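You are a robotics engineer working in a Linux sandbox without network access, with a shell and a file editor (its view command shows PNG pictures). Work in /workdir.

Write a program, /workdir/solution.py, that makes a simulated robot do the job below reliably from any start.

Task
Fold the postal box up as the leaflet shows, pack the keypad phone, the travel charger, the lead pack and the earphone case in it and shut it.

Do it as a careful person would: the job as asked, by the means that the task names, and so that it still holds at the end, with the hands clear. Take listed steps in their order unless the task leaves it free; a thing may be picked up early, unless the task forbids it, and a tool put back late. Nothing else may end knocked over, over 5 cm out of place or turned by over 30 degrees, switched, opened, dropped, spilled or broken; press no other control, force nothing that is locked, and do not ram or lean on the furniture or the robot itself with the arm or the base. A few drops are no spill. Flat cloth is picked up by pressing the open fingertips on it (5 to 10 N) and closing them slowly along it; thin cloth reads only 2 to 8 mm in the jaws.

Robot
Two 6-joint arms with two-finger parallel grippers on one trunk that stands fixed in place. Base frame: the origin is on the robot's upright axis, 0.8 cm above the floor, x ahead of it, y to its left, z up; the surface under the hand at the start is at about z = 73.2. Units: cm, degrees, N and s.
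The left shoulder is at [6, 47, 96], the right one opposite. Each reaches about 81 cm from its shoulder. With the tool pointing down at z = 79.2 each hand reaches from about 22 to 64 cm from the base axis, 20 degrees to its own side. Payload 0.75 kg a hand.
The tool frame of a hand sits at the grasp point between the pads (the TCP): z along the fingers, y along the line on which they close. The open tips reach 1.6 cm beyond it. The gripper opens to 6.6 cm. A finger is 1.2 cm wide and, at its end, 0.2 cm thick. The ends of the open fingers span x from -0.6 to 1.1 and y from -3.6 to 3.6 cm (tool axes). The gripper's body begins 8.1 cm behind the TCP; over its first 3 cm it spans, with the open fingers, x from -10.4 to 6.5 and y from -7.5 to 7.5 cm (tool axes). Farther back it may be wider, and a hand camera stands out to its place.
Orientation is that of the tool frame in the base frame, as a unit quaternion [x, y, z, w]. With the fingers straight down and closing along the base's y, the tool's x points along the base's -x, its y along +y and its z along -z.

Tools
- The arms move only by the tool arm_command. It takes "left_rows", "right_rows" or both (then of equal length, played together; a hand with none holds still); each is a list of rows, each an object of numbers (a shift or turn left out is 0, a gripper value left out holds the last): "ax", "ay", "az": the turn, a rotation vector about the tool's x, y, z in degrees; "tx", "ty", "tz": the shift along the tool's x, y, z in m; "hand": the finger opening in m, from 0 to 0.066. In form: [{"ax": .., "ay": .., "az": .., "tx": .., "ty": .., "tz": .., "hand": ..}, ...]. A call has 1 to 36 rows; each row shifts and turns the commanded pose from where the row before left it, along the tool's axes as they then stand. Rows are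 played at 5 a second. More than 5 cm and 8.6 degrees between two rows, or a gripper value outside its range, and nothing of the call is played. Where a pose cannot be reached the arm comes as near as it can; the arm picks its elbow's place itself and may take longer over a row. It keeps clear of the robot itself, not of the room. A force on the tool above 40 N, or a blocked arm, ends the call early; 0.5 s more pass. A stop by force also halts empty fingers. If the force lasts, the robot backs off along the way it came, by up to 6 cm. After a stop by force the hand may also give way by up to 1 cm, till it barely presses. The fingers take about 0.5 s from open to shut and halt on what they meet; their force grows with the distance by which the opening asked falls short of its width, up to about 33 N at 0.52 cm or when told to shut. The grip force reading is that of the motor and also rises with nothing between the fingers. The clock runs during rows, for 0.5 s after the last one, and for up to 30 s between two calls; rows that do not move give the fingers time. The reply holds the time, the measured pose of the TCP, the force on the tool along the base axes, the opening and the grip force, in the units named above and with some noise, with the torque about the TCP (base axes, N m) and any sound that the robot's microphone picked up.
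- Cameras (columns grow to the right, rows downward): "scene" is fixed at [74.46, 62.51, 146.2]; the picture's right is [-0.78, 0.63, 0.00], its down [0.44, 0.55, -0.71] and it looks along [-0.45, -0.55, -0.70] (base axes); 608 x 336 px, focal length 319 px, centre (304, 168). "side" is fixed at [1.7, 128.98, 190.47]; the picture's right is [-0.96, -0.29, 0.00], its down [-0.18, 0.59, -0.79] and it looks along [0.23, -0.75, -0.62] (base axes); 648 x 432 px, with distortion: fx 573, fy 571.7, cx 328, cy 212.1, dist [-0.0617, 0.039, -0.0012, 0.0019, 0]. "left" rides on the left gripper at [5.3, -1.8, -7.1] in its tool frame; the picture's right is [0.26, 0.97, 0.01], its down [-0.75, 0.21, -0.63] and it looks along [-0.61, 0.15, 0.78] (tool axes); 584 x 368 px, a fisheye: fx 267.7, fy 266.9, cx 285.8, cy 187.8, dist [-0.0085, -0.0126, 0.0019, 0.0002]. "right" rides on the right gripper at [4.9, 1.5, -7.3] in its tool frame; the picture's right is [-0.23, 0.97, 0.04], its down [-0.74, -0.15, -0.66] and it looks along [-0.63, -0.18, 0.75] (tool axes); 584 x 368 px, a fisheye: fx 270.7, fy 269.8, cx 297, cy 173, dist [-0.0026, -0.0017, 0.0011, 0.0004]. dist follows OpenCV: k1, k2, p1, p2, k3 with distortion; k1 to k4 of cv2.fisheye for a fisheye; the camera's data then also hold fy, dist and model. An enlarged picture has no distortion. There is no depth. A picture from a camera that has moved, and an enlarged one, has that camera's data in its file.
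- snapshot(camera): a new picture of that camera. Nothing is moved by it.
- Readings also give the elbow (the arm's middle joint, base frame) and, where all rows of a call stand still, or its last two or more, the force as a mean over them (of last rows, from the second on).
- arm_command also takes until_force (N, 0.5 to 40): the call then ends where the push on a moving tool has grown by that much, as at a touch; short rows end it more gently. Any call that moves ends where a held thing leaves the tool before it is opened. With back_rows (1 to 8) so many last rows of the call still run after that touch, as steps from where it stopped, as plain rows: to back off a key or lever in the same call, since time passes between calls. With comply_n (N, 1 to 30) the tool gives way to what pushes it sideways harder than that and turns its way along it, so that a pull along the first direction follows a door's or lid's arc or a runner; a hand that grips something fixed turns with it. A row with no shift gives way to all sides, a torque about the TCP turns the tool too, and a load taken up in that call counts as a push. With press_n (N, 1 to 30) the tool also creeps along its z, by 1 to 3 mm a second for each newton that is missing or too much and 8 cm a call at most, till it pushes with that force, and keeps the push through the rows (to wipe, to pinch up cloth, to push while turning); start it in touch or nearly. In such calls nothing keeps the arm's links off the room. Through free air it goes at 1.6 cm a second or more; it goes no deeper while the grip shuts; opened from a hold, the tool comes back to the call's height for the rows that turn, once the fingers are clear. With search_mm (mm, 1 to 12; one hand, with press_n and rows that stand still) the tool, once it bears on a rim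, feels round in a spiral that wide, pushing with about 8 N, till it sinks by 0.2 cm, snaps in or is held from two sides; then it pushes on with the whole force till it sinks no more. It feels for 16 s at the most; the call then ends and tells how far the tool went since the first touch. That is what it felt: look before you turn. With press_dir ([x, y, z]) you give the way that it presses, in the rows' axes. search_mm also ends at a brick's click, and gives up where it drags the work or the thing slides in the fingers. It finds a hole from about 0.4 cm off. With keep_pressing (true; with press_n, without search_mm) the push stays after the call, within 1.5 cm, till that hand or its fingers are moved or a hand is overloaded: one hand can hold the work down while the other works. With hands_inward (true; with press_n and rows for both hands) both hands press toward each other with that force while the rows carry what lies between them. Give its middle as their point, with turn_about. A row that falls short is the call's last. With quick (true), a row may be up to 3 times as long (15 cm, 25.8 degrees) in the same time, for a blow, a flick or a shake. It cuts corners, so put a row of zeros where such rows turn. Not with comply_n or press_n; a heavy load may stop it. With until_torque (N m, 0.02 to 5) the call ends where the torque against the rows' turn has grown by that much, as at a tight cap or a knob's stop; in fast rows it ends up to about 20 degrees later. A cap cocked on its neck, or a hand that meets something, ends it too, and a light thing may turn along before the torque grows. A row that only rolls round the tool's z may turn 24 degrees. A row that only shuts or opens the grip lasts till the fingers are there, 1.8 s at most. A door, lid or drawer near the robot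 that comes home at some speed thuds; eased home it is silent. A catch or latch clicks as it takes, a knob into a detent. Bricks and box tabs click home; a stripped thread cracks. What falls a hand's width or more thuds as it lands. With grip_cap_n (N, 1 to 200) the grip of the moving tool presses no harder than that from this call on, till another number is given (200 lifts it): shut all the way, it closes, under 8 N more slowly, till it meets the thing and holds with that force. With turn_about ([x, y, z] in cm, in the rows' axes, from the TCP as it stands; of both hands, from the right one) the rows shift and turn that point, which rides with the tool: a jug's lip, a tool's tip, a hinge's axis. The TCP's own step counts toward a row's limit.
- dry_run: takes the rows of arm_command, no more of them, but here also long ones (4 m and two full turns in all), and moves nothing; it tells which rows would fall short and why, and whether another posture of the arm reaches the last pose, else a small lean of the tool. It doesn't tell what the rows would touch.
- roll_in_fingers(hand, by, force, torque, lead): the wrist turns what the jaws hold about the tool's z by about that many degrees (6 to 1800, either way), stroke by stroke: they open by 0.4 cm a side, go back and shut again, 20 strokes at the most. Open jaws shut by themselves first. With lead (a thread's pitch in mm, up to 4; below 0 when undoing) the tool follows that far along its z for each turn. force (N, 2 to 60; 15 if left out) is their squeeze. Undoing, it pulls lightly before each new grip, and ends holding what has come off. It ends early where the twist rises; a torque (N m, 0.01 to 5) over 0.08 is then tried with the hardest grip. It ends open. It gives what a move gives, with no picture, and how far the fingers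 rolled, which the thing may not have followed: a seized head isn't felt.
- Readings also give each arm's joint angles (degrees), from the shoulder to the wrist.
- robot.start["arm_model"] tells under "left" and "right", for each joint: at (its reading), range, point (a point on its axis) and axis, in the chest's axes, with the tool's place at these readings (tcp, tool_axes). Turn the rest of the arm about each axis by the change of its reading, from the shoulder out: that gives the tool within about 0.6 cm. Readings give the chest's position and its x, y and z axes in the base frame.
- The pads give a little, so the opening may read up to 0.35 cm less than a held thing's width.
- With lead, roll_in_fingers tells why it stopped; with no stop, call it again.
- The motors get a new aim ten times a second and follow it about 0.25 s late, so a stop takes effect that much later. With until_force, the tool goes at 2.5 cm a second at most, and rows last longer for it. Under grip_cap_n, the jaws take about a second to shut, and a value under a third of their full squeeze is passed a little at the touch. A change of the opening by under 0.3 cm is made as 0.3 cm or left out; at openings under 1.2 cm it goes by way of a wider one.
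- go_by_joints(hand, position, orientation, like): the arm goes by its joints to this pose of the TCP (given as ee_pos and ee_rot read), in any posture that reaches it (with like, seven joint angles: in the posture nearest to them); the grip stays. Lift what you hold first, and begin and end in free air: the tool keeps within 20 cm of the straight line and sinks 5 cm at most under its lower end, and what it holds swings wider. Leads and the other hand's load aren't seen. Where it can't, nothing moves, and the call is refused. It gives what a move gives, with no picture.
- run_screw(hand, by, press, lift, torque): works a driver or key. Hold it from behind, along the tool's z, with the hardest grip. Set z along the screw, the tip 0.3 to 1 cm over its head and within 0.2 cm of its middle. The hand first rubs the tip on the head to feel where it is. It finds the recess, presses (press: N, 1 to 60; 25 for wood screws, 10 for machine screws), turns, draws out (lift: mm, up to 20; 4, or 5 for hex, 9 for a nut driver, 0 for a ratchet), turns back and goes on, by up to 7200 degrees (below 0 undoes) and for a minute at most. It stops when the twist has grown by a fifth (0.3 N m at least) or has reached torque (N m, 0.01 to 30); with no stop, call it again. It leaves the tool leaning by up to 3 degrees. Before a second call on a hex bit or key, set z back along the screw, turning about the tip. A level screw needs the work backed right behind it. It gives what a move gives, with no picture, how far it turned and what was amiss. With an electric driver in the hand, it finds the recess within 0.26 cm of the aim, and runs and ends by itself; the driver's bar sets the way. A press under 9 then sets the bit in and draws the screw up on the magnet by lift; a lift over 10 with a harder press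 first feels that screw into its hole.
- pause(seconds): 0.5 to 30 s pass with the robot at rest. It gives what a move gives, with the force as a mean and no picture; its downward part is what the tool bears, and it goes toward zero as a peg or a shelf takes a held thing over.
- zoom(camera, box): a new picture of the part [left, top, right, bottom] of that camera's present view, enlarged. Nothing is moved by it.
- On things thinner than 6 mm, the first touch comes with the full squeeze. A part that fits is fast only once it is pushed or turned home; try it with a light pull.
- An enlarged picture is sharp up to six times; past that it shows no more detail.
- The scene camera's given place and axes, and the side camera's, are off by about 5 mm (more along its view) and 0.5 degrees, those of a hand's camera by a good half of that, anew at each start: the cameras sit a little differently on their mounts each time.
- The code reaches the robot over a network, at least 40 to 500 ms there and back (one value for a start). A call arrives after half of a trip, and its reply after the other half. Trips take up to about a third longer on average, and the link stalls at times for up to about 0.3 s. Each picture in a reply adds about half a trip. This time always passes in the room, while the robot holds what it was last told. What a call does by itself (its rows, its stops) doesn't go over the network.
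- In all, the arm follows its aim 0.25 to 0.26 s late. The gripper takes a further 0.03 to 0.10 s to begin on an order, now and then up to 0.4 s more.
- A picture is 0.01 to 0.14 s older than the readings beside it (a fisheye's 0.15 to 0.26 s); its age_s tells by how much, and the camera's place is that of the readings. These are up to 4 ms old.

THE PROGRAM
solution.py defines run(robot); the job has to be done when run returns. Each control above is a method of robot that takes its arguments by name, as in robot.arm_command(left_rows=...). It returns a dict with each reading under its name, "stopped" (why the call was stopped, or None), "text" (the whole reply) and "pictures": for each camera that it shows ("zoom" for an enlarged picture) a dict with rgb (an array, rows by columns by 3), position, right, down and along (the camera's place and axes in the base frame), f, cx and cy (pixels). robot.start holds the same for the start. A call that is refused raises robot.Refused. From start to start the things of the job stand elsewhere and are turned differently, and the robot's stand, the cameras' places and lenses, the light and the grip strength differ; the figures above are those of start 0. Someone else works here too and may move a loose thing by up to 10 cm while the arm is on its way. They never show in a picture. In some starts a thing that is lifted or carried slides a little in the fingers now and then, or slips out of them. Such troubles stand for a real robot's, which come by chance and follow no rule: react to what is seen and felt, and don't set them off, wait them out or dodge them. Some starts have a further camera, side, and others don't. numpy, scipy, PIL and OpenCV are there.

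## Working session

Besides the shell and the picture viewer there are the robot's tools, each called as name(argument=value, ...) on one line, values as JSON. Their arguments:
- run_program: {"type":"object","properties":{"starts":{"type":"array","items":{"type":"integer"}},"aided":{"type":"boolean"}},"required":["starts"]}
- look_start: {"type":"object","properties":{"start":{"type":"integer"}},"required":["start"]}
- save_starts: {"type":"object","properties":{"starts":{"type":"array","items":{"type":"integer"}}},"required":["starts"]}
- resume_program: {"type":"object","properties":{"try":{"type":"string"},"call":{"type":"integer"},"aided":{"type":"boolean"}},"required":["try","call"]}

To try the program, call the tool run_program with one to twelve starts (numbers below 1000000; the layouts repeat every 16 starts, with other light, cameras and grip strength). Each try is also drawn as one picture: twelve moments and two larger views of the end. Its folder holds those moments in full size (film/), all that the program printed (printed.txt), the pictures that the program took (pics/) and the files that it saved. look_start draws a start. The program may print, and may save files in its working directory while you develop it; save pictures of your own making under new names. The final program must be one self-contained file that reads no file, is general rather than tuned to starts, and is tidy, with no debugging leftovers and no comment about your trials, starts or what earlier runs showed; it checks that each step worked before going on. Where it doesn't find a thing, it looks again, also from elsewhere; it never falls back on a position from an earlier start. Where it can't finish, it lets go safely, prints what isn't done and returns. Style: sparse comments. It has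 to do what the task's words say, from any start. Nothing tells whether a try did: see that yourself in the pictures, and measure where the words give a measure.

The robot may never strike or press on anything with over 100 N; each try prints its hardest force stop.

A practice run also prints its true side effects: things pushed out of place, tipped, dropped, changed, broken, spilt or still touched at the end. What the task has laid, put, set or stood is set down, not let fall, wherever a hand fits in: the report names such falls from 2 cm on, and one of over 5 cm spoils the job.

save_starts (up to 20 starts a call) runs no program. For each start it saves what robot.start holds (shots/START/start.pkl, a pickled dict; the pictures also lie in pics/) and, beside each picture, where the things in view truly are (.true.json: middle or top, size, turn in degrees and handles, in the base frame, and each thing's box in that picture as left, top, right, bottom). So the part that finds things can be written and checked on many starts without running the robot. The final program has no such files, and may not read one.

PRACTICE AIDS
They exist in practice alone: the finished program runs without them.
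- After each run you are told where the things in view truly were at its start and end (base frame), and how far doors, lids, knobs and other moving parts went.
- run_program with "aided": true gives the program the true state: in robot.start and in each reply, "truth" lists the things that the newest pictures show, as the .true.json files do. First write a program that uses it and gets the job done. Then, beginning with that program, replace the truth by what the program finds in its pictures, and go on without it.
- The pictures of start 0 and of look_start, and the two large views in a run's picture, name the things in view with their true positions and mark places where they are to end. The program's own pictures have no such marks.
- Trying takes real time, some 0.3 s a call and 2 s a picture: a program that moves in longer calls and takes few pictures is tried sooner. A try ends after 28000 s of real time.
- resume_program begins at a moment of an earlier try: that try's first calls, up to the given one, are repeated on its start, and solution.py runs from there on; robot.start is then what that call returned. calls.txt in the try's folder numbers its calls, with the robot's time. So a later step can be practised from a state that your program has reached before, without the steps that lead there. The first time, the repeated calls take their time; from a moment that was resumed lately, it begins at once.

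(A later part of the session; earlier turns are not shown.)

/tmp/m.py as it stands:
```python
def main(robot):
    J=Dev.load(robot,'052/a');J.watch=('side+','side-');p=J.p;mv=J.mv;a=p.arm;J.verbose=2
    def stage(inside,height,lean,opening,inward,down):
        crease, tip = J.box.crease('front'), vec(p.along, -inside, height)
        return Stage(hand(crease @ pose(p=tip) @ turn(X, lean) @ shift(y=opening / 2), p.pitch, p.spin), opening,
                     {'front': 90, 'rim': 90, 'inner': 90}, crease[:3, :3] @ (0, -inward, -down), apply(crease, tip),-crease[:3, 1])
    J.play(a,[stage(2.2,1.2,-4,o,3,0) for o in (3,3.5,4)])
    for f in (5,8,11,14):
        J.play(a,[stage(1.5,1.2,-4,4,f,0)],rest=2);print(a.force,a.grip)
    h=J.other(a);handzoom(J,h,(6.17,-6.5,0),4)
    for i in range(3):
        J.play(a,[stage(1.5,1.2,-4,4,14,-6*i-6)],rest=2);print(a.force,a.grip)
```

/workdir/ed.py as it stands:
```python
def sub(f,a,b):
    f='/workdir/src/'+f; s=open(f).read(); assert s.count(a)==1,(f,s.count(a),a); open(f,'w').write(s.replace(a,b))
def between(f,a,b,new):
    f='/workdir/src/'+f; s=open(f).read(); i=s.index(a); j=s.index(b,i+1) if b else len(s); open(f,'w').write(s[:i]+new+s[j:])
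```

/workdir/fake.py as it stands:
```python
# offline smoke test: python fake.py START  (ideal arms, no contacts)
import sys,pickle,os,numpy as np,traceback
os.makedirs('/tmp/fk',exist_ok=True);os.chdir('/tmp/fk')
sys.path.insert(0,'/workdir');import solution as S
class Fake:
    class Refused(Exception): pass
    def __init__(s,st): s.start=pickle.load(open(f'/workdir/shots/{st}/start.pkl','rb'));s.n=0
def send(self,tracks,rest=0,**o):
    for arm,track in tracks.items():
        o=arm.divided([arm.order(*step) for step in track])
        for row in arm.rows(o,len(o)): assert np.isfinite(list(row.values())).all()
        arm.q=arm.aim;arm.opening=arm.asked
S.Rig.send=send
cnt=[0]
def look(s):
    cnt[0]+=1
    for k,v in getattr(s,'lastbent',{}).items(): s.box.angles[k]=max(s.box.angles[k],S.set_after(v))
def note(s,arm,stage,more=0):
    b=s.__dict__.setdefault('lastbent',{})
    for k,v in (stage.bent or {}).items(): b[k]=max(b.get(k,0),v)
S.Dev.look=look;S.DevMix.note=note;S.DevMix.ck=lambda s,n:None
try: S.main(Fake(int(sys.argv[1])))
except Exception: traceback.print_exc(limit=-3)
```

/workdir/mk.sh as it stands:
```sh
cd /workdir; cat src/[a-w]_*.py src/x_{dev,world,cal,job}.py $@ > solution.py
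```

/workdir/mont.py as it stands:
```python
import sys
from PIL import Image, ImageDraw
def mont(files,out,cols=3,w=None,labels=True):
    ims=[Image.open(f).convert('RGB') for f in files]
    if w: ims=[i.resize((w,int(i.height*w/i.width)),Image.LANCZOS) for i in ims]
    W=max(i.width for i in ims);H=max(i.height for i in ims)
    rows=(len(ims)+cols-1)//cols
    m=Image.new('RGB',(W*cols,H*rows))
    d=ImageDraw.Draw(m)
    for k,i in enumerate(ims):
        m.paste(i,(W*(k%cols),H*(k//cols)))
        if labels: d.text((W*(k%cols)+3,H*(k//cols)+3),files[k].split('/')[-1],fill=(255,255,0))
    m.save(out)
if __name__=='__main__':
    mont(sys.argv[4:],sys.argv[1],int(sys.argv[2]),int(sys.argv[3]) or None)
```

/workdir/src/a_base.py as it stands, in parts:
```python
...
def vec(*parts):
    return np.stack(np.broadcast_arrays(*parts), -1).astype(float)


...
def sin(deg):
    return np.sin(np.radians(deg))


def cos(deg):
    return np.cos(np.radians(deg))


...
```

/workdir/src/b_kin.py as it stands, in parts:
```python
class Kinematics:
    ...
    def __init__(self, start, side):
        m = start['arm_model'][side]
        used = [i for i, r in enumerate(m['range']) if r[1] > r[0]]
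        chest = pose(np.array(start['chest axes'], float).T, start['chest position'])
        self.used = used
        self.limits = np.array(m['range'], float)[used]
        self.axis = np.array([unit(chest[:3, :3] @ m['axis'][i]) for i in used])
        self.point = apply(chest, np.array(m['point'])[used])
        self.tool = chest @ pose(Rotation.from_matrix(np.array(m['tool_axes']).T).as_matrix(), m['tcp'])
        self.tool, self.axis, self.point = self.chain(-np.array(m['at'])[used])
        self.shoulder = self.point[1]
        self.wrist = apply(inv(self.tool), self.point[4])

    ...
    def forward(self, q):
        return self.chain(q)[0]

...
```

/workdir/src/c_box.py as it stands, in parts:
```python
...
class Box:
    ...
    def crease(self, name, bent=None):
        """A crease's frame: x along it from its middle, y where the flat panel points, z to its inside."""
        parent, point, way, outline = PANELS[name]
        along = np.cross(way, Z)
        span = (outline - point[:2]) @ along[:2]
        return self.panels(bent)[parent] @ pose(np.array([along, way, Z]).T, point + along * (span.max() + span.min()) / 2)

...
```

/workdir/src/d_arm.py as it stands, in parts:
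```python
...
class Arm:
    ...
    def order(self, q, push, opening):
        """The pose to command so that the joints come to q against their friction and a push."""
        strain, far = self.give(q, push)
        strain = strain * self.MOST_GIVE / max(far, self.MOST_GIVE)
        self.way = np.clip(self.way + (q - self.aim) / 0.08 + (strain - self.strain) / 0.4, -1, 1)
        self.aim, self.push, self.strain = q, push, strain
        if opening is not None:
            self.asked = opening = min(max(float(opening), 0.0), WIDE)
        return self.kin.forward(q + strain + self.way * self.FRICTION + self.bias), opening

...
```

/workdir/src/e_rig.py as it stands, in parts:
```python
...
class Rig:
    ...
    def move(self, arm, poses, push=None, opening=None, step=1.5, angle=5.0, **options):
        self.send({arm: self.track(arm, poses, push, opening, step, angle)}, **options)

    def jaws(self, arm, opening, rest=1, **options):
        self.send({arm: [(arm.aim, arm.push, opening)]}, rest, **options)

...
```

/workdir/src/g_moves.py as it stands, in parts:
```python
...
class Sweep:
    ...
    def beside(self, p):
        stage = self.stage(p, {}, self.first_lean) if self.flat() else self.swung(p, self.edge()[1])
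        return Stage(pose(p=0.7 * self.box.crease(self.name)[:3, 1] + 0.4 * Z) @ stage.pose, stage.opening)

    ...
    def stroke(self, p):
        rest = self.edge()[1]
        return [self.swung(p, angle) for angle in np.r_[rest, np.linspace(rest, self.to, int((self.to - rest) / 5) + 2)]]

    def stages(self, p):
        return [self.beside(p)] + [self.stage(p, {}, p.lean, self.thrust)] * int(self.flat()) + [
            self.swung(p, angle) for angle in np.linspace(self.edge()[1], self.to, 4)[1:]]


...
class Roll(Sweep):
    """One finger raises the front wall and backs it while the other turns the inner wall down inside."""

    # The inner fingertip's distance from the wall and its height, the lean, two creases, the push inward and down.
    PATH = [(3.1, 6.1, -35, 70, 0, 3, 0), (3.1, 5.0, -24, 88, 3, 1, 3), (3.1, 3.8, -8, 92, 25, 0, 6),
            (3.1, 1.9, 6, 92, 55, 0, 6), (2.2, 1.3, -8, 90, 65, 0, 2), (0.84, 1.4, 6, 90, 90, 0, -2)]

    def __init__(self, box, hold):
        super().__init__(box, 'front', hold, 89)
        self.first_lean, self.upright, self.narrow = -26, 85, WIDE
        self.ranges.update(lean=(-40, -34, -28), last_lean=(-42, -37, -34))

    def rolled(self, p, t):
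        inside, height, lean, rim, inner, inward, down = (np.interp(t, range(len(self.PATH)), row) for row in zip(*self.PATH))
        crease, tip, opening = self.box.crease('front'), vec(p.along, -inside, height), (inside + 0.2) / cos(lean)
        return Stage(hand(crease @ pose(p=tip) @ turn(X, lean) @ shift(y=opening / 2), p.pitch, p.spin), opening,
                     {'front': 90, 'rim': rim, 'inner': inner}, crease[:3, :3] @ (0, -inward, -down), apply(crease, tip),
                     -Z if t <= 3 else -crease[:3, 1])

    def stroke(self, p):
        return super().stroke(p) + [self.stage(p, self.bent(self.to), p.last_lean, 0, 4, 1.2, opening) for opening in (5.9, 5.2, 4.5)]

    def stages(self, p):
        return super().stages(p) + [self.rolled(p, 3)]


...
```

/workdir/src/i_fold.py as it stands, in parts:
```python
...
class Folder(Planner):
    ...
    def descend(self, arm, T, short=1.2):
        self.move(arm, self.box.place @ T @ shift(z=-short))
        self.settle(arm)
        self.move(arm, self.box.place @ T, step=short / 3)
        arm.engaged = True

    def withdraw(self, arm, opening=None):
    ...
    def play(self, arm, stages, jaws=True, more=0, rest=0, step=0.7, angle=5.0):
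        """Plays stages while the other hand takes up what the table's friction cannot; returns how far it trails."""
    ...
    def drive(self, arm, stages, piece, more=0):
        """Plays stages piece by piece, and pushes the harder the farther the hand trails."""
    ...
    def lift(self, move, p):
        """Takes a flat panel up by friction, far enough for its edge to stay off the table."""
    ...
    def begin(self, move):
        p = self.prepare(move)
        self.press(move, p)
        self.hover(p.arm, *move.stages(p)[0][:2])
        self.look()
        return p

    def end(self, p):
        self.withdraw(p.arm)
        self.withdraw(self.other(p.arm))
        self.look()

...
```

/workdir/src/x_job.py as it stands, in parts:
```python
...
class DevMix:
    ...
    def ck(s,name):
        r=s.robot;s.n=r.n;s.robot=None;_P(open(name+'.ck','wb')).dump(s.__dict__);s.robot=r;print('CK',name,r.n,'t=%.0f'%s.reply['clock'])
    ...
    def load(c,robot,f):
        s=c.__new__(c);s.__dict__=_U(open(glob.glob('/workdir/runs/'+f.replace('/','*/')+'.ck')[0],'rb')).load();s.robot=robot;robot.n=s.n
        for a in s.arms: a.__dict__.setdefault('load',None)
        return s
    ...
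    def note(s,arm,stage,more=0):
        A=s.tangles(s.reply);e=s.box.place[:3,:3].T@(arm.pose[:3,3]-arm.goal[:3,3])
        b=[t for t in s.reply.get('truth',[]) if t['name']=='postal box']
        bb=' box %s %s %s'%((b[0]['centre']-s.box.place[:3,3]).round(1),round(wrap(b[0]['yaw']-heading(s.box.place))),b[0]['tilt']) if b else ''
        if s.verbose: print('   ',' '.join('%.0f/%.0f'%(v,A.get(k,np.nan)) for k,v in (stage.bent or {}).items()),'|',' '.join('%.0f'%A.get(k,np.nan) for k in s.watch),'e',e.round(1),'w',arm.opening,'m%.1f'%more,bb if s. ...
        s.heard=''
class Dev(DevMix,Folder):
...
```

resume_program(try="052_start6", call=320, aided=true)

```text
start 6: the program ran to its end; ended at 569 s after 9 calls; force stops 0; side effects: post box is still touched; post box front is still touched; post box inner is still touched; picture: runs/053_start6/film.png
truly, at the start (base frame, cm): postal box middle [42.6, 4.8, 75.0], turned -170.0 degrees; keypad phone middle [28.9, 32.0, 75.7], turned 128.0 degrees; postal box inside top [42.6, 4.6, 75.1], turned -170.0 degrees; travel charger middle [50.0, 32.9, 75.8], turned 174.0 degrees; lead pack middle [46.4, -41.3, 75.8], turned -123.0 degrees; earphone case middle [38.7, -36.0, 75.8], turned -59.0 degrees; postal box right front ear middle [27.2, 13.6, 75.0], turned to -0.0 degrees (shut 90.0, open 0.0); postal box right lid wing middle [33.9, -19.1, 75.0], turned to 0.0 degrees (shut 90.0, open 0.0); postal box right side middle [29.1, 2.5, 75.0], turned to 0.0 degrees (shut 90.0, open 0.0); postal box right back ear middle [31.0, -8.4, 75.0], turned to 0.0 degrees (shut 90.0, open 0.0); postal box front wall middle [40.7, 15.7, 75.0], turned to -0.0 degrees (shut 90.0, open 0.0);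 postal box wall top middle [40.2, 18.5, 75.0], turned to -0.0 degrees (shut 90.0, open 0.0); postal box lid middle [46.2, -16.6, 75.0], turned to 0.0 degrees (shut 90.0, open 0.0); postal box inner wall middle [39.7, 21.2, 75.0], turned to -0.0 degrees (shut 90.0, open 0.0); postal box back wall middle [44.4, -6.2, 75.0], turned to -0.0 degrees (shut 90.0, open 0.0); postal box lid flap middle [48.0, -26.6, 75.0], turned to 0.0 degrees (shut 90.0, open 0.0)
truly, at the end (base frame, cm): postal box middle [39.0, -3.3, 75.1], turned -167.0 degrees; keypad phone middle [28.9, 32.0, 75.7], turned 128.0 degrees; postal box inside top [39.1, -3.5, 75.2], turned -167.0 degrees; travel charger middle [50.0, 32.9, 75.8], turned 174.0 degrees; lead pack middle [46.4, -41.3, 75.8], turned -123.0 degrees; earphone case middle [34.9, -39.3, 75.8], turned -61.0 degrees; postal box inner wall middle [37.7, 2.5, 78.6], turned to 32.5 degrees (shut 90.0, open 0.0); postal box wall top middle [37.2, 4.7, 80.0], turned to 91.1 degrees (shut 90.0, open 0.0); postal box front wall middle [37.2, 5.1, 77.6], turned to 90.5 degrees (shut 90.0, open 0.0); postal box right back ear middle [32.8, -13.5, 77.4], turned to 84.5 degrees (shut 90.0, open 0.0); postal box right side middle [28.2, -5.8, 77.5], turned to 91.1 degrees (shut 90.0, open 0.0); postal box back wall middle [41.5, -14.2, 75.0], turned to 0.5 degrees (shut 90.0, open 0.0); postal box left back ear middle [49.1, -9.9, 77.4], turned to 83.7 degrees (shut 90.0, open 0.0); postal box left side middle [49.9, -0.9, 77.5], turned to 90.2 degrees (shut 90.0, open 0.0); postal box lid middle [43.8, -24.5, 75.0], turned to -0.0 degrees (shut 90.0, open 0.0); postal box right lid wing middle [31.6, -27.6, 75.0], turned to 0.0 degrees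 (shut 90.0, open 0.0)
truly, parts that move: postal box right front ear turns from 90 (shut) to 0 (open) degrees: -0 at the start, -0 to 90 on the way, 90 at the end; postal box right lid wing turns from 90 (shut) to 0 (open) degrees: 0 at the start, 0 to 0 on the way, 0 at the end; postal box right side turns from 90 (shut) to 0 (open) degrees: 0 at the start, 0 to 91.1 on the way, 91.1 at the end; postal box right back ear turns from 90 (shut) to 0 (open) degrees: 0 at the start, 0 to 84.6 on the way, 84.5 at the end; postal box front wall turns from 90 (shut) to 0 (open) degrees: -0 at the start, -0 to 90.5 on the way, 90.5 at the end; postal box wall top turns from 90 (shut) to 0 (open) degrees: -0 at the start, -0 to 98.1 on the way, 91.1 at the end; postal box lid turns from 90 (shut) to 0 (open) degrees: 0 at the start, 0 to 0 on the way, -0 at the end; postal box inner wall turns from 90 (shut) to 0 (open) degrees: -0 at the start, -0 to 57.4 on the way, 32.5 at the end
```

```bash
cd /workdir; tail -17 runs/053*/dev.txt
```

```text
    90/88 90/97 90/42 | 91 90 e [0.5 1.4 0.7] w 4.01 m0.0  box [ 0.  -0.2  0. ] 0 0 
    90/88 90/97 90/42 | 91 90 e [1.  1.9 0.8] w 4.0 m0.0  box [-0.1 -0.2  0. ] 0 0 
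[ 10.87 -11.87  -2.91] 0.4
    90/88 90/96 90/35 | 91 90 e [1.9 2.5 0.9] w 4.01 m0.0  box [-0.1 -0.1  0. ] 0 0 
[11.19 -9.26 -0.41] 1.6
    90/90 90/93 90/33 | 91 90 e [2.1 2.6 1. ] w 4.1 m0.0  box [-0.1 -0.1  0. ] 0 0 
[-4.42 14.06 -0.54] 3.5
    90/90 90/93 90/33 | 91 90 e [2.4 2.9 1.1] w 4.11 m0.0  box [-0.3 -0.4  0. ] 1 0 
[ 1.68  6.06 -0.2 ] 4.4
zoom [148.66462732 -49.26087127] 89.43688430636753
    90/90 90/92 90/33 | 91 90 e [2.4 2.9 1.2] w 4.11 m0.0  box [-0.3 -0.4  0. ] 1 0 
[-5.48 12.81 -5.37] 4.0
    90/90 90/92 90/33 | 91 90 e [2.4 2.9 1.3] w 4.12 m0.0  box [-0.4 -0.4  0. ] 1 0 
[-5.19 11.12 -7.92] 4.5
    90/90 90/91 90/32 | 91 90 e [2.4 2.9 1.4] w 4.12 m0.0  box [-0.4 -0.4  0.1] 1 0 
[ 1.34  2.24 -9.28] 4.8
```

```bash
cd /workdir; sed -i 's/(0, -inward, -down), apply(crease, tip),-crease/(0, inward, -down), apply(crease, tip),-crease/' /tmp/m.py; bash mk.sh /tmp/m.py
```

```text
(no output)
```

resume_program(try="052_start6", call=320, aided=true)

```text
start 6: the program ran to its end; ended at 569 s after 9 calls; force stops 0; side effects: post box is still touched; post box inner is still touched; picture: runs/054_start6/film.png
truly, at the start (base frame, cm): postal box middle [42.6, 4.8, 75.0], turned -170.0 degrees; keypad phone middle [28.9, 32.0, 75.7], turned 128.0 degrees; postal box inside top [42.6, 4.6, 75.1], turned -170.0 degrees; travel charger middle [50.0, 32.9, 75.8], turned 174.0 degrees; lead pack middle [46.4, -41.3, 75.8], turned -123.0 degrees; earphone case middle [38.7, -36.0, 75.8], turned -59.0 degrees; postal box right front ear middle [27.2, 13.6, 75.0], turned to -0.0 degrees (shut 90.0, open 0.0); postal box right lid wing middle [33.9, -19.1, 75.0], turned to 0.0 degrees (shut 90.0, open 0.0); postal box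 right side middle [29.1, 2.5, 75.0], turned to 0.0 degrees (shut 90.0, open 0.0); postal box right back ear middle [31.0, -8.4, 75.0], turned to 0.0 degrees (shut 90.0, open 0.0); postal box front wall middle [40.7, 15.7, 75.0], turned to -0.0 degrees (shut 90.0, open 0.0); postal box wall top middle [40.2, 18.5, 75.0], turned to -0.0 degrees (shut 90.0, open 0.0); postal box lid middle [46.2, -16.6, 75.0], turned to 0.0 degrees (shut 90.0, open 0.0); postal box inner wall middle [39.7, 21.2, 75.0], turned to -0.0 degrees (shut 90.0, open 0.0); postal box back wall middle [44.4, -6.2, 75.0], turned to -0.0 degrees (shut 90.0, open 0.0); postal box lid flap middle [48.0, -26.6, 75.0], turned to 0.0 degrees (shut 90.0, open 0.0)
truly, at the end (base frame, cm): postal box middle [39.6, -1.1, 75.0], turned -167.0 degrees; keypad phone middle [28.9, 32.0, 75.7], turned 128.0 degrees; postal box inside top [39.7, -1.3, 75.1], turned -167.0 degrees; travel charger middle [50.0, 32.9, 75.8], turned 174.0 degrees; lead pack middle [46.4, -41.3, 75.8], turned -123.0 degrees; earphone case middle [34.9, -39.3, 75.8], turned -61.0 degrees; postal box wall top middle [37.7, 7.1, 79.8], turned to 97.3 degrees (shut 90.0, open 0.0); postal box front wall middle [37.6, 7.4, 77.4], turned to 88.7 degrees (shut 90.0, open 0.0); postal box back wall middle [42.2, -11.9, 75.0], turned to 0.0 degrees (shut 90.0, open 0.0); postal box inner wall middle [38.0, 5.8, 77.6], turned to 59.5 degrees (shut 90.0, open 0.0); postal box right back ear middle [33.5, -11.4, 77.4], turned to 84.3 degrees (shut 90.0, open 0.0); postal box left back ear middle [49.8, -7.5, 77.4], turned to 83.6 degrees (shut 90.0, open 0.0); postal box right side middle [28.9, -3.7, 77.4], turned to 91.1 degrees (shut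 90.0, open 0.0); postal box left side middle [50.5, 1.5, 77.4], turned to 90.3 degrees (shut 90.0, open 0.0); postal box lid middle [44.7, -22.2, 75.0], turned to -0.0 degrees (shut 90.0, open 0.0); postal box right lid wing middle [32.5, -25.5, 75.0], turned to 0.0 degrees (shut 90.0, open 0.0)
truly, parts that move: postal box right front ear turns from 90 (shut) to 0 (open) degrees: -0 at the start, -0 to 90 on the way, 89.6 at the end; postal box right lid wing turns from 90 (shut) to 0 (open) degrees: 0 at the start, 0 to 0 on the way, 0 at the end; postal box right side turns from 90 (shut) to 0 (open) degrees: 0 at the start, 0 to 91.1 on the way, 91.1 at the end; postal box right back ear turns from 90 (shut) to 0 (open) degrees: 0 at the start, 0 to 84.6 on the way, 84.3 at the end; postal box front wall turns from 90 (shut) to 0 (open) degrees: -0 at the start, -0 to 88.8 on the way, 88.7 at the end; postal box wall top turns from 90 (shut) to 0 (open) degrees: -0 at the start, -0 to 98.1 on the way, 97.3 at the end; postal box lid turns from 90 (shut) to 0 (open) degrees: 0 at the start, 0 to 0 on the way, -0 at the end; postal box inner wall turns from 90 (shut) to 0 (open) degrees: -0 at the start, -0 to 61.7 on the way, 59.5 at the end
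```

```bash
cd /workdir; tail -17 runs/054*/dev.txt
```

```text
    90/89 90/98 90/60 | 91 90 e [-0.3  0.1  0.4] w 4.11 m0.0  box [ 0.  -0.2  0. ] 0 0 
    90/89 90/98 90/61 | 91 90 e [-0.2  0.6  0.6] w 4.26 m0.0  box [-0.1 -0.1  0. ] 0 0 
[  9.74 -22.49  -4.75] 8.0
    90/89 90/97 90/62 | 91 90 e [-0.2  0.4  0.7] w 4.33 m0.0  box [-0.1  0.   0. ] 1 0 
[  7.98 -25.15  -3.21] 10.7
    90/89 90/97 90/62 | 91 90 e [-0.4 -0.3  1. ] w 4.29 m0.0  box [-0.2  0.6  0. ] 1 0 
[  2.15 -21.44   3.49] 8.7
    90/89 90/97 90/62 | 91 90 e [-1.2 -1.2  1. ] w 4.19 m0.0  box [0.1 1.7 0. ] 2 0 
[  0.05 -15.03   6.73] 5.2
zoom [ 113.16963634 -108.40806876] 81.01042755144006
    90/89 90/97 90/62 | 91 90 e [-1.2 -1.2  1. ] w 4.21 m0.0  box [0.1 1.7 0. ] 2 0 
[ -0.35 -14.77   0.28] 6.1
    90/89 90/97 90/62 | 91 90 e [-1.3 -1.3  1.1] w 4.21 m0.0  box [0.2 1.8 0. ] 2 0 
[ -1.67 -13.07  -5.24] 5.1
    90/89 90/97 90/60 | 91 90 e [-2.1 -1.5  1.7] w 4.12 m0.0  box [0.2 1.8 0. ] 1 0 
[  3.12 -14.58  -4.85] 3.2
```

```bash
cd /workdir; python - <<'E'
from ed import *
sub('g_moves.py',"(3.1, 1.9, 6, 92, 55, 0, 6), (2.2, 1.3, -8, 90, 65, 0, 2), (0.84, 1.4, 6, 90, 90, 0, -2)]","(3.1, 1.9, 8, 92, 55, 0, 5), (2.3, 1.0, 10, 90, 65, 0, 1), (0.84, 1.2, -14, 90, 90, -2, -2)]")
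E
cat > /tmp/m.py <<'E'
def main(robot):
    J=Dev.load(robot,'048/a');J.watch=('side+','side-');p=J.p;mv=J.mv;a=p.arm;st=mv.rolled(p,5)
    def N(t): print(t,a.grip,a.force,end='');J.note(a,st)
    J.drive(p.arm,[mv.rolled(p,t) for t in np.linspace(0,3,9)],3);J.verbose=1
    for cap in (22,26,30,200):
        J.play(a,[mv.rolled(p,t) for t in (3.5,4)])
        J.jaws(a,0,grip_cap_n=cap);N('shut')
        for t in (4.33,4.66,5):
            J.play(a,[mv.rolled(p,t)],False,rest=1)
        if a.opening<1.5: break
        J.jaws(a,2.8)
    J.jaws(a,3);N('open');J.withdraw(a,3);J.end(p);J.ck('a')
E
bash mk.sh /tmp/m.py
```

```text
(no output)
```

resume_program(try="048_start6", call=316, aided=true)

```text
start 6: the program ran to its end; ended at 602 s after 34 calls; force stops 0; side effects: none; picture: runs/055_start6/film.png
truly, at the start (base frame, cm): postal box middle [42.6, 4.8, 75.0], turned -170.0 degrees; keypad phone middle [28.9, 32.0, 75.7], turned 128.0 degrees; postal box inside top [42.6, 4.6, 75.1], turned -170.0 degrees; travel charger middle [50.0, 32.9, 75.8], turned 174.0 degrees; lead pack middle [46.4, -41.3, 75.8], turned -123.0 degrees; earphone case middle [38.7, -36.0, 75.8], turned -59.0 degrees; postal box right front ear middle [27.2, 13.6, 75.0], turned to -0.0 degrees (shut 90.0, open 0.0); postal box right lid wing middle [33.9, -19.1, 75.0], turned to 0.0 degrees (shut 90.0, open 0.0); postal box right side middle [29.1, 2.5, 75.0], turned to 0.0 degrees (shut 90.0, open 0.0); postal box right back ear middle [31.0, -8.4, 75.0], turned to 0.0 degrees (shut 90.0, open 0.0); postal box front wall middle [40.7, 15.7, 75.0], turned to -0.0 degrees (shut 90.0, open 0.0); postal box wall top middle [40.2, 18.5, 75.0], turned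 to -0.0 degrees (shut 90.0, open 0.0); postal box lid middle [46.2, -16.6, 75.0], turned to 0.0 degrees (shut 90.0, open 0.0); postal box inner wall middle [39.7, 21.2, 75.0], turned to -0.0 degrees (shut 90.0, open 0.0); postal box back wall middle [44.4, -6.2, 75.0], turned to -0.0 degrees (shut 90.0, open 0.0); postal box lid flap middle [48.0, -26.6, 75.0], turned to 0.0 degrees (shut 90.0, open 0.0)
truly, at the end (base frame, cm): postal box middle [39.4, -3.0, 75.0], turned -168.0 degrees; keypad phone middle [28.9, 32.0, 75.7], turned 128.0 degrees; postal box inside top [39.5, -3.1, 75.1], turned -168.0 degrees; travel charger middle [50.0, 32.9, 75.8], turned 174.0 degrees; lead pack middle [46.4, -41.3, 75.8], turned -123.0 degrees; earphone case middle [34.9, -39.3, 75.8], turned -62.0 degrees; postal box inner wall middle [37.5, 5.8, 79.9], turned to 53.0 degrees (shut 90.0, open 0.0); postal box wall top middle [37.0, 8.3, 79.2], turned to 64.8 degrees (shut 90.0, open 0.0); postal box right back ear middle [33.0, -13.1, 77.4], turned to 84.6 degrees (shut 90.0, open 0.0); postal box front wall middle [37.3, 7.0, 76.9], turned to 51.9 degrees (shut 90.0, open 0.0); postal box left front ear middle [45.7, 7.1, 77.5], turned to 86.6 degrees (shut 90.0, open 0.0); postal box back wall middle [41.8, -13.9, 75.0], turned to 0.0 degrees (shut 90.0, open 0.0); postal box right side middle [28.6, -5.3, 77.4], turned to 90.9 degrees (shut 90.0, open 0.0); postal box left back ear middle [49.5, -9.6, 77.5], turned to 83.9 degrees (shut 90.0, open 0.0); postal box right front ear middle [29.7, 3.5, 77.4], turned to 88.7 degrees (shut 90.0, open 0.0); postal box left side middle [50.4, -0.6, 77.4], turned to 89.1 degrees (shut 90.0, open 0.0)
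truly, parts that move: postal box right front ear turns from 90 (shut) to 0 (open) degrees: -0 at the start, -0 to 92.7 on the way, 88.7 at the end; postal box right lid wing turns from 90 (shut) to 0 (open) degrees: 0 at the start, 0 to 0 on the way, 0 at the end; postal box right side turns from 90 (shut) to 0 (open) degrees: 0 at the start, 0 to 91.2 on the way, 90.9 at the end; postal box right back ear turns from 90 (shut) to 0 (open) degrees: 0 at the start, 0 to 84.6 on the way, 84.6 at the end; postal box front wall turns from 90 (shut) to 0 (open) degrees: -0 at the start, -0 to 90.6 on the way, 51.9 at the end; postal box wall top turns from 90 (shut) to 0 (open) degrees: -0 at the start, -0 to 97.9 on the way, 64.8 at the end; postal box lid turns from 90 (shut) to 0 (open) degrees: 0 at the start, -0.1 to 0 on the way, -0 at the end; postal box inner wall turns from 90 (shut) to 0 (open) degrees: -0 at the start, -0 to 109.9 on the way, 53 at the end
```

```bash
cd /workdir; tail -24 runs/055*/dev.txt
```

```text
    90/89 90/98 65/60 | 91 90 e [-0.2  0.2  0.5] w 2.46 m0.0  
shut 19.1 [-0.22  1.67  6.11]    90/89 90/97 90/61 | 91 90 e [-0.2  0.2  0.5] w 2.41 m0.0  
    90/89 90/97 73/62 | 91 90 e [-0.2  0.4  0.8] w 1.97 m0.0  
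    90/89 90/97 82/62 | 91 90 e [-0.1  0.6  1. ] w 1.81 m0.0  
    90/89 90/97 90/62 | 91 90 e [-0.1  0.8  1.1] w 1.76 m0.0  
    90/89 90/98 65/58 | 91 90 e [-0.2  0.2  0.7] w 2.57 m0.0  
shut 23.6 [-9.57 12.93  6.91]    90/90 90/91 90/68 | 91 90 e [-0.2  0.2  0.7] w 2.22 m0.0  
    90/89 90/94 73/67 | 91 90 e [-0.2  0.3  1. ] w 1.84 m0.0  
    90/89 90/93 82/67 | 91 90 e [-0.1  0.6  1.2] w 1.69 m0.0  
    90/89 90/93 90/68 | 91 90 e [-0.1  0.7  1.3] w 1.65 m0.0  
    90/89 90/98 65/61 | 91 90 e [-0.2  0.1  0.6] w 2.45 m0.0  
shut 30.9 [-5.23  7.8   6.93]    90/91 90/89 90/71 | 91 90 e [-0.2  0.2  0.7] w 2.19 m0.0  
    90/89 90/89 73/73 | 91 90 e [-0.2  0.3  0.9] w 1.77 m0.0  
    90/89 90/89 82/74 | 91 90 e [-0.2  0.5  1.1] w 1.64 m0.0  
    90/89 90/88 90/75 | 91 90 e [-0.2  0.7  1.2] w 1.59 m0.0  
    90/89 90/97 65/61 | 91 90 e [-0.2  0.2  0.5] w 2.55 m0.0  
shut 29.4 [-6.4   9.05  4.88]    90/91 90/83 90/79 | 91 90 e [-0.2  0.2  0.6] w 2.08 m0.0  
    90/90 90/70 73/110 | 91 90 e [-0.2 -0.   0.8] w 0.82 m0.0  
    90/90 90/70 82/110 | 91 90 e [-0.2  0.3  0.8] w 0.89 m0.0  
    90/89 90/68 90/106 | 91 90 e [-0.2  0.7  0.8] w 1.29 m0.0  
open 1.7 [  9.62 -13.76  -5.09]    90/89 90/79 90/89 | 91 90 e [-0.2  0.1  0.5] w 3.04 m0.0  
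  look [  39.4   -3.  -168. ] inner=53 rim=65 back ear+=85 front=52 side+=91 back ear-=84 front ear+=89 side-=89
CK a 350 t=602
```

```bash
cd /workdir; python - <<'E'
from ed import *
sub('g_moves.py',"(2.3, 1.0, 10, 90, 65, 0, 1), (0.84, 1.2, -14, 90, 90, -2, -2)]","(3.0, 0.15, 16, 92, 58, 0, 4), (0.84, 0.35, 16, 80, 100, -2, 0)]")
sub('g_moves.py',"""        crease, tip, opening = self.box.crease('front'), vec(p.along, -inside, height), (inside + 0.2) / cos(lean)
""","""        crease, tip = self.box.crease('front'), vec(p.along, -inside, height)
        opening = max((inside + 0.2) / cos(lean), (inside + 0.2) * cos(lean) + (5 - height) * sin(lean - 6))
""")
E
cat > /tmp/m.py <<'E'
def main(robot):
    J=Dev.load(robot,'048/a');J.watch=('side+','side-');p=J.p;mv=J.mv;a=p.arm;st=mv.rolled(p,5)
    def N(t): print(t,a.grip,a.force,end='');J.note(a,st)
    J.drive(p.arm,[mv.rolled(p,t) for t in np.linspace(0,4,12)],3);J.verbose=1
    for cap in (17,21,26,200):
        J.play(a,[mv.rolled(p,t) for t in (4,4.2)])
        J.jaws(a,a.asked,grip_cap_n=cap)
        J.play(a,[mv.rolled(p,t) for t in np.linspace(4.3,5,5)])
        J.jaws(a,0,rest=3);N('shut')
        if a.opening<2.3: break
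        J.jaws(a,3.8)
    for i in range(3): J.jaws(a,a.opening+.35);N('open')
    J.withdraw(a,3.5);J.end(p);J.ck('a')
E
sed -i 's/-Z if t <= 3 else/-Z if t <= 4 else/' src/g_moves.py; bash mk.sh /tmp/m.py
```

```text
(no output)
```

resume_program(try="048_start6", call=316, aided=true)

```text
start 6: the program ran to its end; ended at 558 s after 4 calls; force stops 0; side effects: post box is still touched; post box inner is still touched; picture: runs/056_start6/film.png
truly, at the start (base frame, cm): postal box middle [42.6, 4.8, 75.0], turned -170.0 degrees; keypad phone middle [28.9, 32.0, 75.7], turned 128.0 degrees; postal box inside top [42.6, 4.6, 75.1], turned -170.0 degrees; travel charger middle [50.0, 32.9, 75.8], turned 174.0 degrees; lead pack middle [46.4, -41.3, 75.8], turned -123.0 degrees; earphone case middle [38.7, -36.0, 75.8], turned -59.0 degrees; postal box right front ear middle [27.2, 13.6, 75.0], turned to -0.0 degrees (shut 90.0, open 0.0); postal box right lid wing middle [33.9, -19.1, 75.0], turned to 0.0 degrees (shut 90.0, open 0.0); postal box right side middle [29.1, 2.5, 75.0], turned to 0.0 degrees (shut 90.0, open 0.0); postal box right back ear middle [31.0, -8.4, 75.0], turned to 0.0 degrees (shut 90.0, open 0.0); postal box front wall middle [40.7, 15.7, 75.0], turned to -0.0 degrees (shut 90.0, open 0.0); postal box wall top middle [40.2, 18.5, 75.0], turned to -0.0 degrees (shut 90.0, open 0.0); postal box lid middle [46.2, -16.6, 75.0], turned to 0.0 degrees (shut 90.0, open 0.0); postal box inner wall middle [39.7, 21.2, 75.0], turned to -0.0 degrees (shut 90.0, open 0.0); postal box back wall middle [44.4, -6.2, 75.0], turned to -0.0 degrees (shut 90.0, open 0.0); postal box lid flap middle [48.0, -26.6, 75.0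], turned to 0.0 degrees (shut 90.0, open 0.0)
truly, at the end (base frame, cm): postal box middle [39.4, -3.1, 75.0], turned -168.0 degrees; keypad phone middle [28.9, 32.0, 75.7], turned 128.0 degrees; postal box inside top [39.4, -3.2, 75.1], turned -168.0 degrees; travel charger middle [50.0, 32.9, 75.8], turned 174.0 degrees; lead pack middle [46.4, -41.3, 75.8], turned -123.0 degrees; earphone case middle [34.9, -39.3, 75.8], turned -61.0 degrees; postal box inner wall middle [37.9, 3.7, 77.7], turned to 52.3 degrees (shut 90.0, open 0.0); postal box front wall middle [37.5, 5.5, 77.4], turned to 88.5 degrees (shut 90.0, open 0.0); postal box wall top middle [37.6, 5.2, 79.8], turned to 98.0 degrees (shut 90.0, open 0.0); postal box right back ear middle [33.0, -13.2, 77.4], turned to 84.6 degrees (shut 90.0, open 0.0); postal box back wall middle [41.7, -13.9, 75.0], turned to 0.0 degrees (shut 90.0, open 0.0); postal box right side middle [28.5, -5.4, 77.4], turned to 91.1 degrees (shut 90.0, open 0.0); postal box left back ear middle [49.4, -9.7, 77.4], turned to 83.9 degrees (shut 90.0, open 0.0); postal box left side middle [50.2, -0.7, 77.4], turned to 90.3 degrees (shut 90.0, open 0.0); postal box lid middle [43.9, -24.3, 75.0], turned to -0.0 degrees (shut 90.0, open 0.0); postal box right lid wing middle [31.6, -27.3, 75.0], turned to 0.0 degrees (shut 90.0, open 0.0)
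truly, parts that move: postal box right front ear turns from 90 (shut) to 0 (open) degrees: -0 at the start, -0 to 89.8 on the way, 89.6 at the end; postal box right lid wing turns from 90 (shut) to 0 (open) degrees: 0 at the start, 0 to 0 on the way, 0 at the end; postal box right side turns from 90 (shut) to 0 (open) degrees: 0 at the start, 0 to 91.1 on the way, 91.1 at the end; postal box right back ear turns from 90 (shut) to 0 (open) degrees: 0 at the start, 0 to 84.6 on the way, 84.6 at the end; postal box front wall turns from 90 (shut) to 0 (open) degrees: -0 at the start, -0 to 88.6 on the way, 88.5 at the end; postal box wall top turns from 90 (shut) to 0 (open) degrees: -0 at the start, -0 to 98.1 on the way, 98 at the end; postal box lid turns from 90 (shut) to 0 (open) degrees: 0 at the start, 0 to 0 on the way, -0 at the end; postal box inner wall turns from 90 (shut) to 0 (open) degrees: -0 at the start, -0 to 52.4 on the way, 52.3 at the end
Traceback (most recent call last):
  File "solution.py", line 904, in play
    self.send(tracks, rest)
    ~~~~~~~~~^^^^^^^^^^^^^^
  File "solution.py", line 516, in send
    raise Failed('a move ended early: ' + trouble)
<run_path>.Failed: a move ended early: left hand out of reach, approached as far as the arm can: row 3 (row 3: joint 2 at its end (1 is at the shoulder); short by 0.5 cm and 3.0 degrees)
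```

```bash
cd /workdir; tail -24 runs/056*/dev.txt
```

```text
(no output)
```

```bash
cd /workdir; python - <<'E'
from ed import *
sub('d_arm.py',"return self.kin.forward(q + strain + self.way * self.FRICTION + self.bias), opening","low, high = self.kin.limits.T\n        return self.kin.forward(np.clip(q + strain + self.way * self.FRICTION + self.bias, low + 0.7, high - 0.7)), opening")
sub('g_moves.py',"super().stages(p) + [self.rolled(p, 3)]","super().stages(p) + [self.rolled(p, 4)]")
import pickle,glob
L=pickle.load(open(glob.glob('runs/056*/log.pkl')[0],'rb'))
print(L[-1][2]['left_joint angles'],L[-1][2]['text'].split('\n')[-2:])
print(pickle.load(open('shots/6/start.pkl','rb'))['arm_model']['left']['range'])
E
cat > /tmp/m.py <<'E'
def main(robot):
    J=Dev.load(robot,'045/c');J.watch=('side+','side-')
    mv=move=Roll(J.box,base);J.verbose=0
    p=J.begin(move);J.lift(move,p);J.descend(p.arm,move.beside(p).pose);J.drive(p.arm,move.stroke(p),5)
    J.p=p;J.mv=move;J.ck('a');J.verbose=1;a=p.arm;st=mv.rolled(p,5)
    def N(t): print(t,a.grip,a.force,end='');J.note(a,st)
    J.drive(p.arm,[mv.rolled(p,t) for t in np.linspace(0,4,12)],3)
    for cap in (17,21,26,200):
        J.play(a,[mv.rolled(p,t) for t in (4,4.2)])
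        J.jaws(a,a.asked,grip_cap_n=cap)
        J.play(a,[mv.rolled(p,t) for t in np.linspace(4.3,5,5)])
        J.jaws(a,0,rest=3);N('shut')
        if a.opening<2.3: break
        J.jaws(a,3.8)
    for i in range(3): J.jaws(a,a.opening+.35);N('open')
    J.withdraw(a,3.5);J.end(p);J.ck('b')
E
bash mk.sh /tmp/m.py; python fake.py 6
```

```text
[51.2, 69.8, 0.0, 28.2, 1.5, 97.3, 62.4] ['chest position: [-0.04, 0.02, 96.01]', 'chest axes: [[1.0, 0.0, 0.0004], [0.0, 1.0, -0.0001], [-0.0004, 0.0001, 1.0]]']
[[-175.0, 175.0], [-104.0, 70.0], [0.0, 0.0], [2.0, 178.0], [-175.0, 175.0], [-105.0, 126.0], [-175.0, 175.0]]
 plan Roll front along=1.3 pitch=-4.2 lean=-31.8 last_lean=-35.7 spin=0.0 hx=1.2 hy=5.7 hturn=42.7 hlean=-24.7 hpitch=25.7 fault=0.3 score=0.6 left
shut 0.0 [ 0.6 -1.6 -5.3]open 0.0 [ 0.6 -1.6 -5.3]open 0.0 [ 0.6 -1.6 -5.3]open 0.0 [ 0.6 -1.6 -5.3]
```

resume_program(try="045_start6", call=289, aided=true)

```text
start 6: the program ran to its end; ended at 596 s after 55 calls; force stops 0; side effects: none; picture: runs/057_start6/film.png
truly, at the start (base frame, cm): postal box middle [42.6, 4.8, 75.0], turned -170.0 degrees; keypad phone middle [28.9, 32.0, 75.7], turned 128.0 degrees; postal box inside top [42.6, 4.6, 75.1], turned -170.0 degrees; travel charger middle [50.0, 32.9, 75.8], turned 174.0 degrees; lead pack middle [46.4, -41.3, 75.8], turned -123.0 degrees; earphone case middle [38.7, -36.0, 75.8], turned -59.0 degrees; postal box right front ear middle [27.2, 13.6, 75.0], turned to -0.0 degrees (shut 90.0, open 0.0); postal box right lid wing middle [33.9, -19.1, 75.0], turned to 0.0 degrees (shut 90.0, open 0.0); postal box right side middle [29.1, 2.5, 75.0], turned to 0.0 degrees (shut 90.0, open 0.0); postal box right back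 ear middle [31.0, -8.4, 75.0], turned to 0.0 degrees (shut 90.0, open 0.0); postal box front wall middle [40.7, 15.7, 75.0], turned to -0.0 degrees (shut 90.0, open 0.0); postal box wall top middle [40.2, 18.5, 75.0], turned to -0.0 degrees (shut 90.0, open 0.0); postal box lid middle [46.2, -16.6, 75.0], turned to 0.0 degrees (shut 90.0, open 0.0); postal box inner wall middle [39.7, 21.2, 75.0], turned to -0.0 degrees (shut 90.0, open 0.0); postal box back wall middle [44.4, -6.2, 75.0], turned to -0.0 degrees (shut 90.0, open 0.0); postal box lid flap middle [48.0, -26.6, 75.0], turned to 0.0 degrees (shut 90.0, open 0.0)
truly, at the end (base frame, cm): postal box middle [39.3, -2.9, 75.0], turned -167.0 degrees; keypad phone middle [28.9, 32.0, 75.7], turned 128.0 degrees; postal box inside top [39.4, -3.1, 75.1], turned -167.0 degrees; travel charger middle [50.0, 32.9, 75.8], turned 174.0 degrees; lead pack middle [46.4, -41.3, 75.8], turned -123.0 degrees; earphone case middle [35.1, -39.3, 75.8], turned -62.0 degrees; postal box wall top middle [37.4, 5.2, 79.9], turned to 84.1 degrees (shut 90.0, open 0.0); postal box inner wall middle [37.5, 4.9, 77.5], turned to 95.1 degrees (shut 90.0, open 0.0); postal box front wall middle [37.4, 5.6, 77.4], turned to 89.4 degrees (shut 90.0, open 0.0); postal box back wall middle [41.8, -13.7, 75.0], turned to 0.0 degrees (shut 90.0, open 0.0); postal box right back ear middle [33.1, -13.1, 77.4], turned to 84.6 degrees (shut 90.0, open 0.0); postal box left front ear middle [45.5, 7.1, 77.4], turned to 89.6 degrees (shut 90.0, open 0.0); postal box left back ear middle [49.4, -9.4, 77.4], turned to 83.9 degrees (shut 90.0, open 0.0); postal box right front ear middle [29.5, 3.4, 77.4], turned to 89.6 degrees (shut 90.0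, open 0.0); postal box left side middle [50.2, -0.4, 77.4], turned to 90.0 degrees (shut 90.0, open 0.0); postal box lid middle [44.2, -24.1, 75.0], turned to -0.0 degrees (shut 90.0, open 0.0)
truly, parts that move: postal box right front ear turns from 90 (shut) to 0 (open) degrees: -0 at the start, -0 to 97.7 on the way, 89.6 at the end; postal box right lid wing turns from 90 (shut) to 0 (open) degrees: 0 at the start, 0 to 0 on the way, 0 at the end; postal box right side turns from 90 (shut) to 0 (open) degrees: 0 at the start, 0 to 91.4 on the way, 91 at the end; postal box right back ear turns from 90 (shut) to 0 (open) degrees: 0 at the start, 0 to 84.7 on the way, 84.6 at the end; postal box front wall turns from 90 (shut) to 0 (open) degrees: -0 at the start, -0 to 90.8 on the way, 89.4 at the end; postal box wall top turns from 90 (shut) to 0 (open) degrees: -0 at the start, -0 to 98.2 on the way, 84.1 at the end; postal box lid turns from 90 (shut) to 0 (open) degrees: 0 at the start, 0 to 0 on the way, -0 at the end; postal box inner wall turns from 90 (shut) to 0 (open) degrees: -0 at the start, -0 to 107.4 on the way, 95.1 at the end
```

```bash
cd /workdir; tail -24 runs/057*/dev.txt
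```

```text
 plan Roll front along=1.3 pitch=-4.2 lean=-31.8 last_lean=-35.7 spin=0.0 hx=1.2 hy=5.7 hturn=42.7 hlean=-24.7 hpitch=25.7 fault=0.3 score=0.6 left
  look [  39.5   -2.7 -167.6] inner=2 back ear+=85 rim=74 back ear-=84 front=3 side+=91 front ear-=82 front ear+=89 side-=89
  look [  39.5   -2.9 -167.9] inner=1 rim=74 front=12 back ear+=85 front ear-=82 front ear+=89 back ear-=84 side+=91 side-=88
CK a 317 t=555
    90/84 83/86 2/2 | 91 88 e [0.2 0.  0. ] w 3.73 m0.0  
    90/83 91/94 21/12 | 91 90 e [ 0.1 -0.1  0.4] w 3.39 m0.1  
    90/88 92/98 52/44 | 91 90 e [ 0.   0.2 -0.1] w 3.23 m1.6  
    90/89 92/98 58/51 | 91 90 e [ 0.1  0.3 -0.1] w 4.01 m1.2  
    90/89 90/97 66/52 | 91 90 e [ 0.1  0.5 -0.1] w 3.88 m0.0  
    90/88 80/97 100/55 | 91 90 e [ 0.3  1.2 -0.1] w 3.77 m0.0  
shut 14.9 [ 13.45 -28.45  -9.36]    90/88 80/97 100/55 | 91 90 e [ 0.3  1.2 -0.1] w 3.76 m0.0  
    90/90 90/96 66/55 | 91 90 e [ 0.5  0.2 -0.1] w 3.8 m0.0  
    90/89 80/95 100/64 | 91 90 e [0.4 0.9 0. ] w 3.28 m0.0  
shut 18.2 [  8.95 -21.32  -5.65]    90/89 80/86 100/78 | 91 90 e [0.4 0.7 0. ] w 2.99 m0.0  
    90/89 90/92 66/62 | 91 90 e [ 0.2  0.2 -0.1] w 3.69 m0.0  
    90/90 80/70 100/102 | 91 90 e [0.2 0.5 0.1] w 2.2 m0.0  
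shut 25.9 [  5.37 -14.22  -2.31]    90/90 80/73 100/107 | 91 90 e [0.1 0.2 0.2] w 1.54 m0.0  
open 3.2 [ 1.7  -7.35 -2.86]    90/90 80/83 100/98 | 91 90 e [-0.3  0.1  0.2] w 1.93 m0.0  heard: click, click
open 0.9 [-1.97 -0.92 -2.69]    90/90 80/83 100/96 | 91 90 e [-0.3 -0.1  0.2] w 2.35 m0.0  
open 1.3 [-4.28  3.09 -2.17]    90/90 80/84 100/96 | 91 90 e [-0.4 -0.2  0.2] w 2.69 m0.0  
  look [  39.3   -2.9 -167. ] rim=84 inner=95 front=89 back ear+=85 front ear-=90 back ear-=84 front ear+=90 side-=90
CK b 344 t=595
```

```bash
cd /workdir; grep -l zoom runs/00[2-6]*/calls.txt; ls runs/002*/pics | head -30; ls pics | head; ls /tmp/*.png
```

```text
runs/002_start0/calls.txt
runs/003_start6/calls.txt
runs/005_start6/calls.txt
runs/006_start6/calls.txt
000_left.json
000_left.png
000_right.json
000_right.png
000_scene.json
000_scene.png
000_side.json
000_side.png
001_zoom.json
001_zoom.png
002_zoom.json
002_zoom.png
003_zoom.json
003_zoom.png
004_zoom.json
004_zoom.png
005_zoom.json
005_zoom.png
006_zoom.json
006_zoom.png
007_zoom.json
007_zoom.png
008_zoom.json
008_zoom.png
012_left.json
012_left.png
/tmp/a.png
/tmp/b.png
/tmp/m_left.png
/tmp/m_right.png
/tmp/m_scene.png
/tmp/m_side.png
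```

```bash
cd /workdir; python mont.py /tmp/b.png 5 260 $(ls runs/003*/pics/*zoom.png | head -10)
```

```text
(no output)
```

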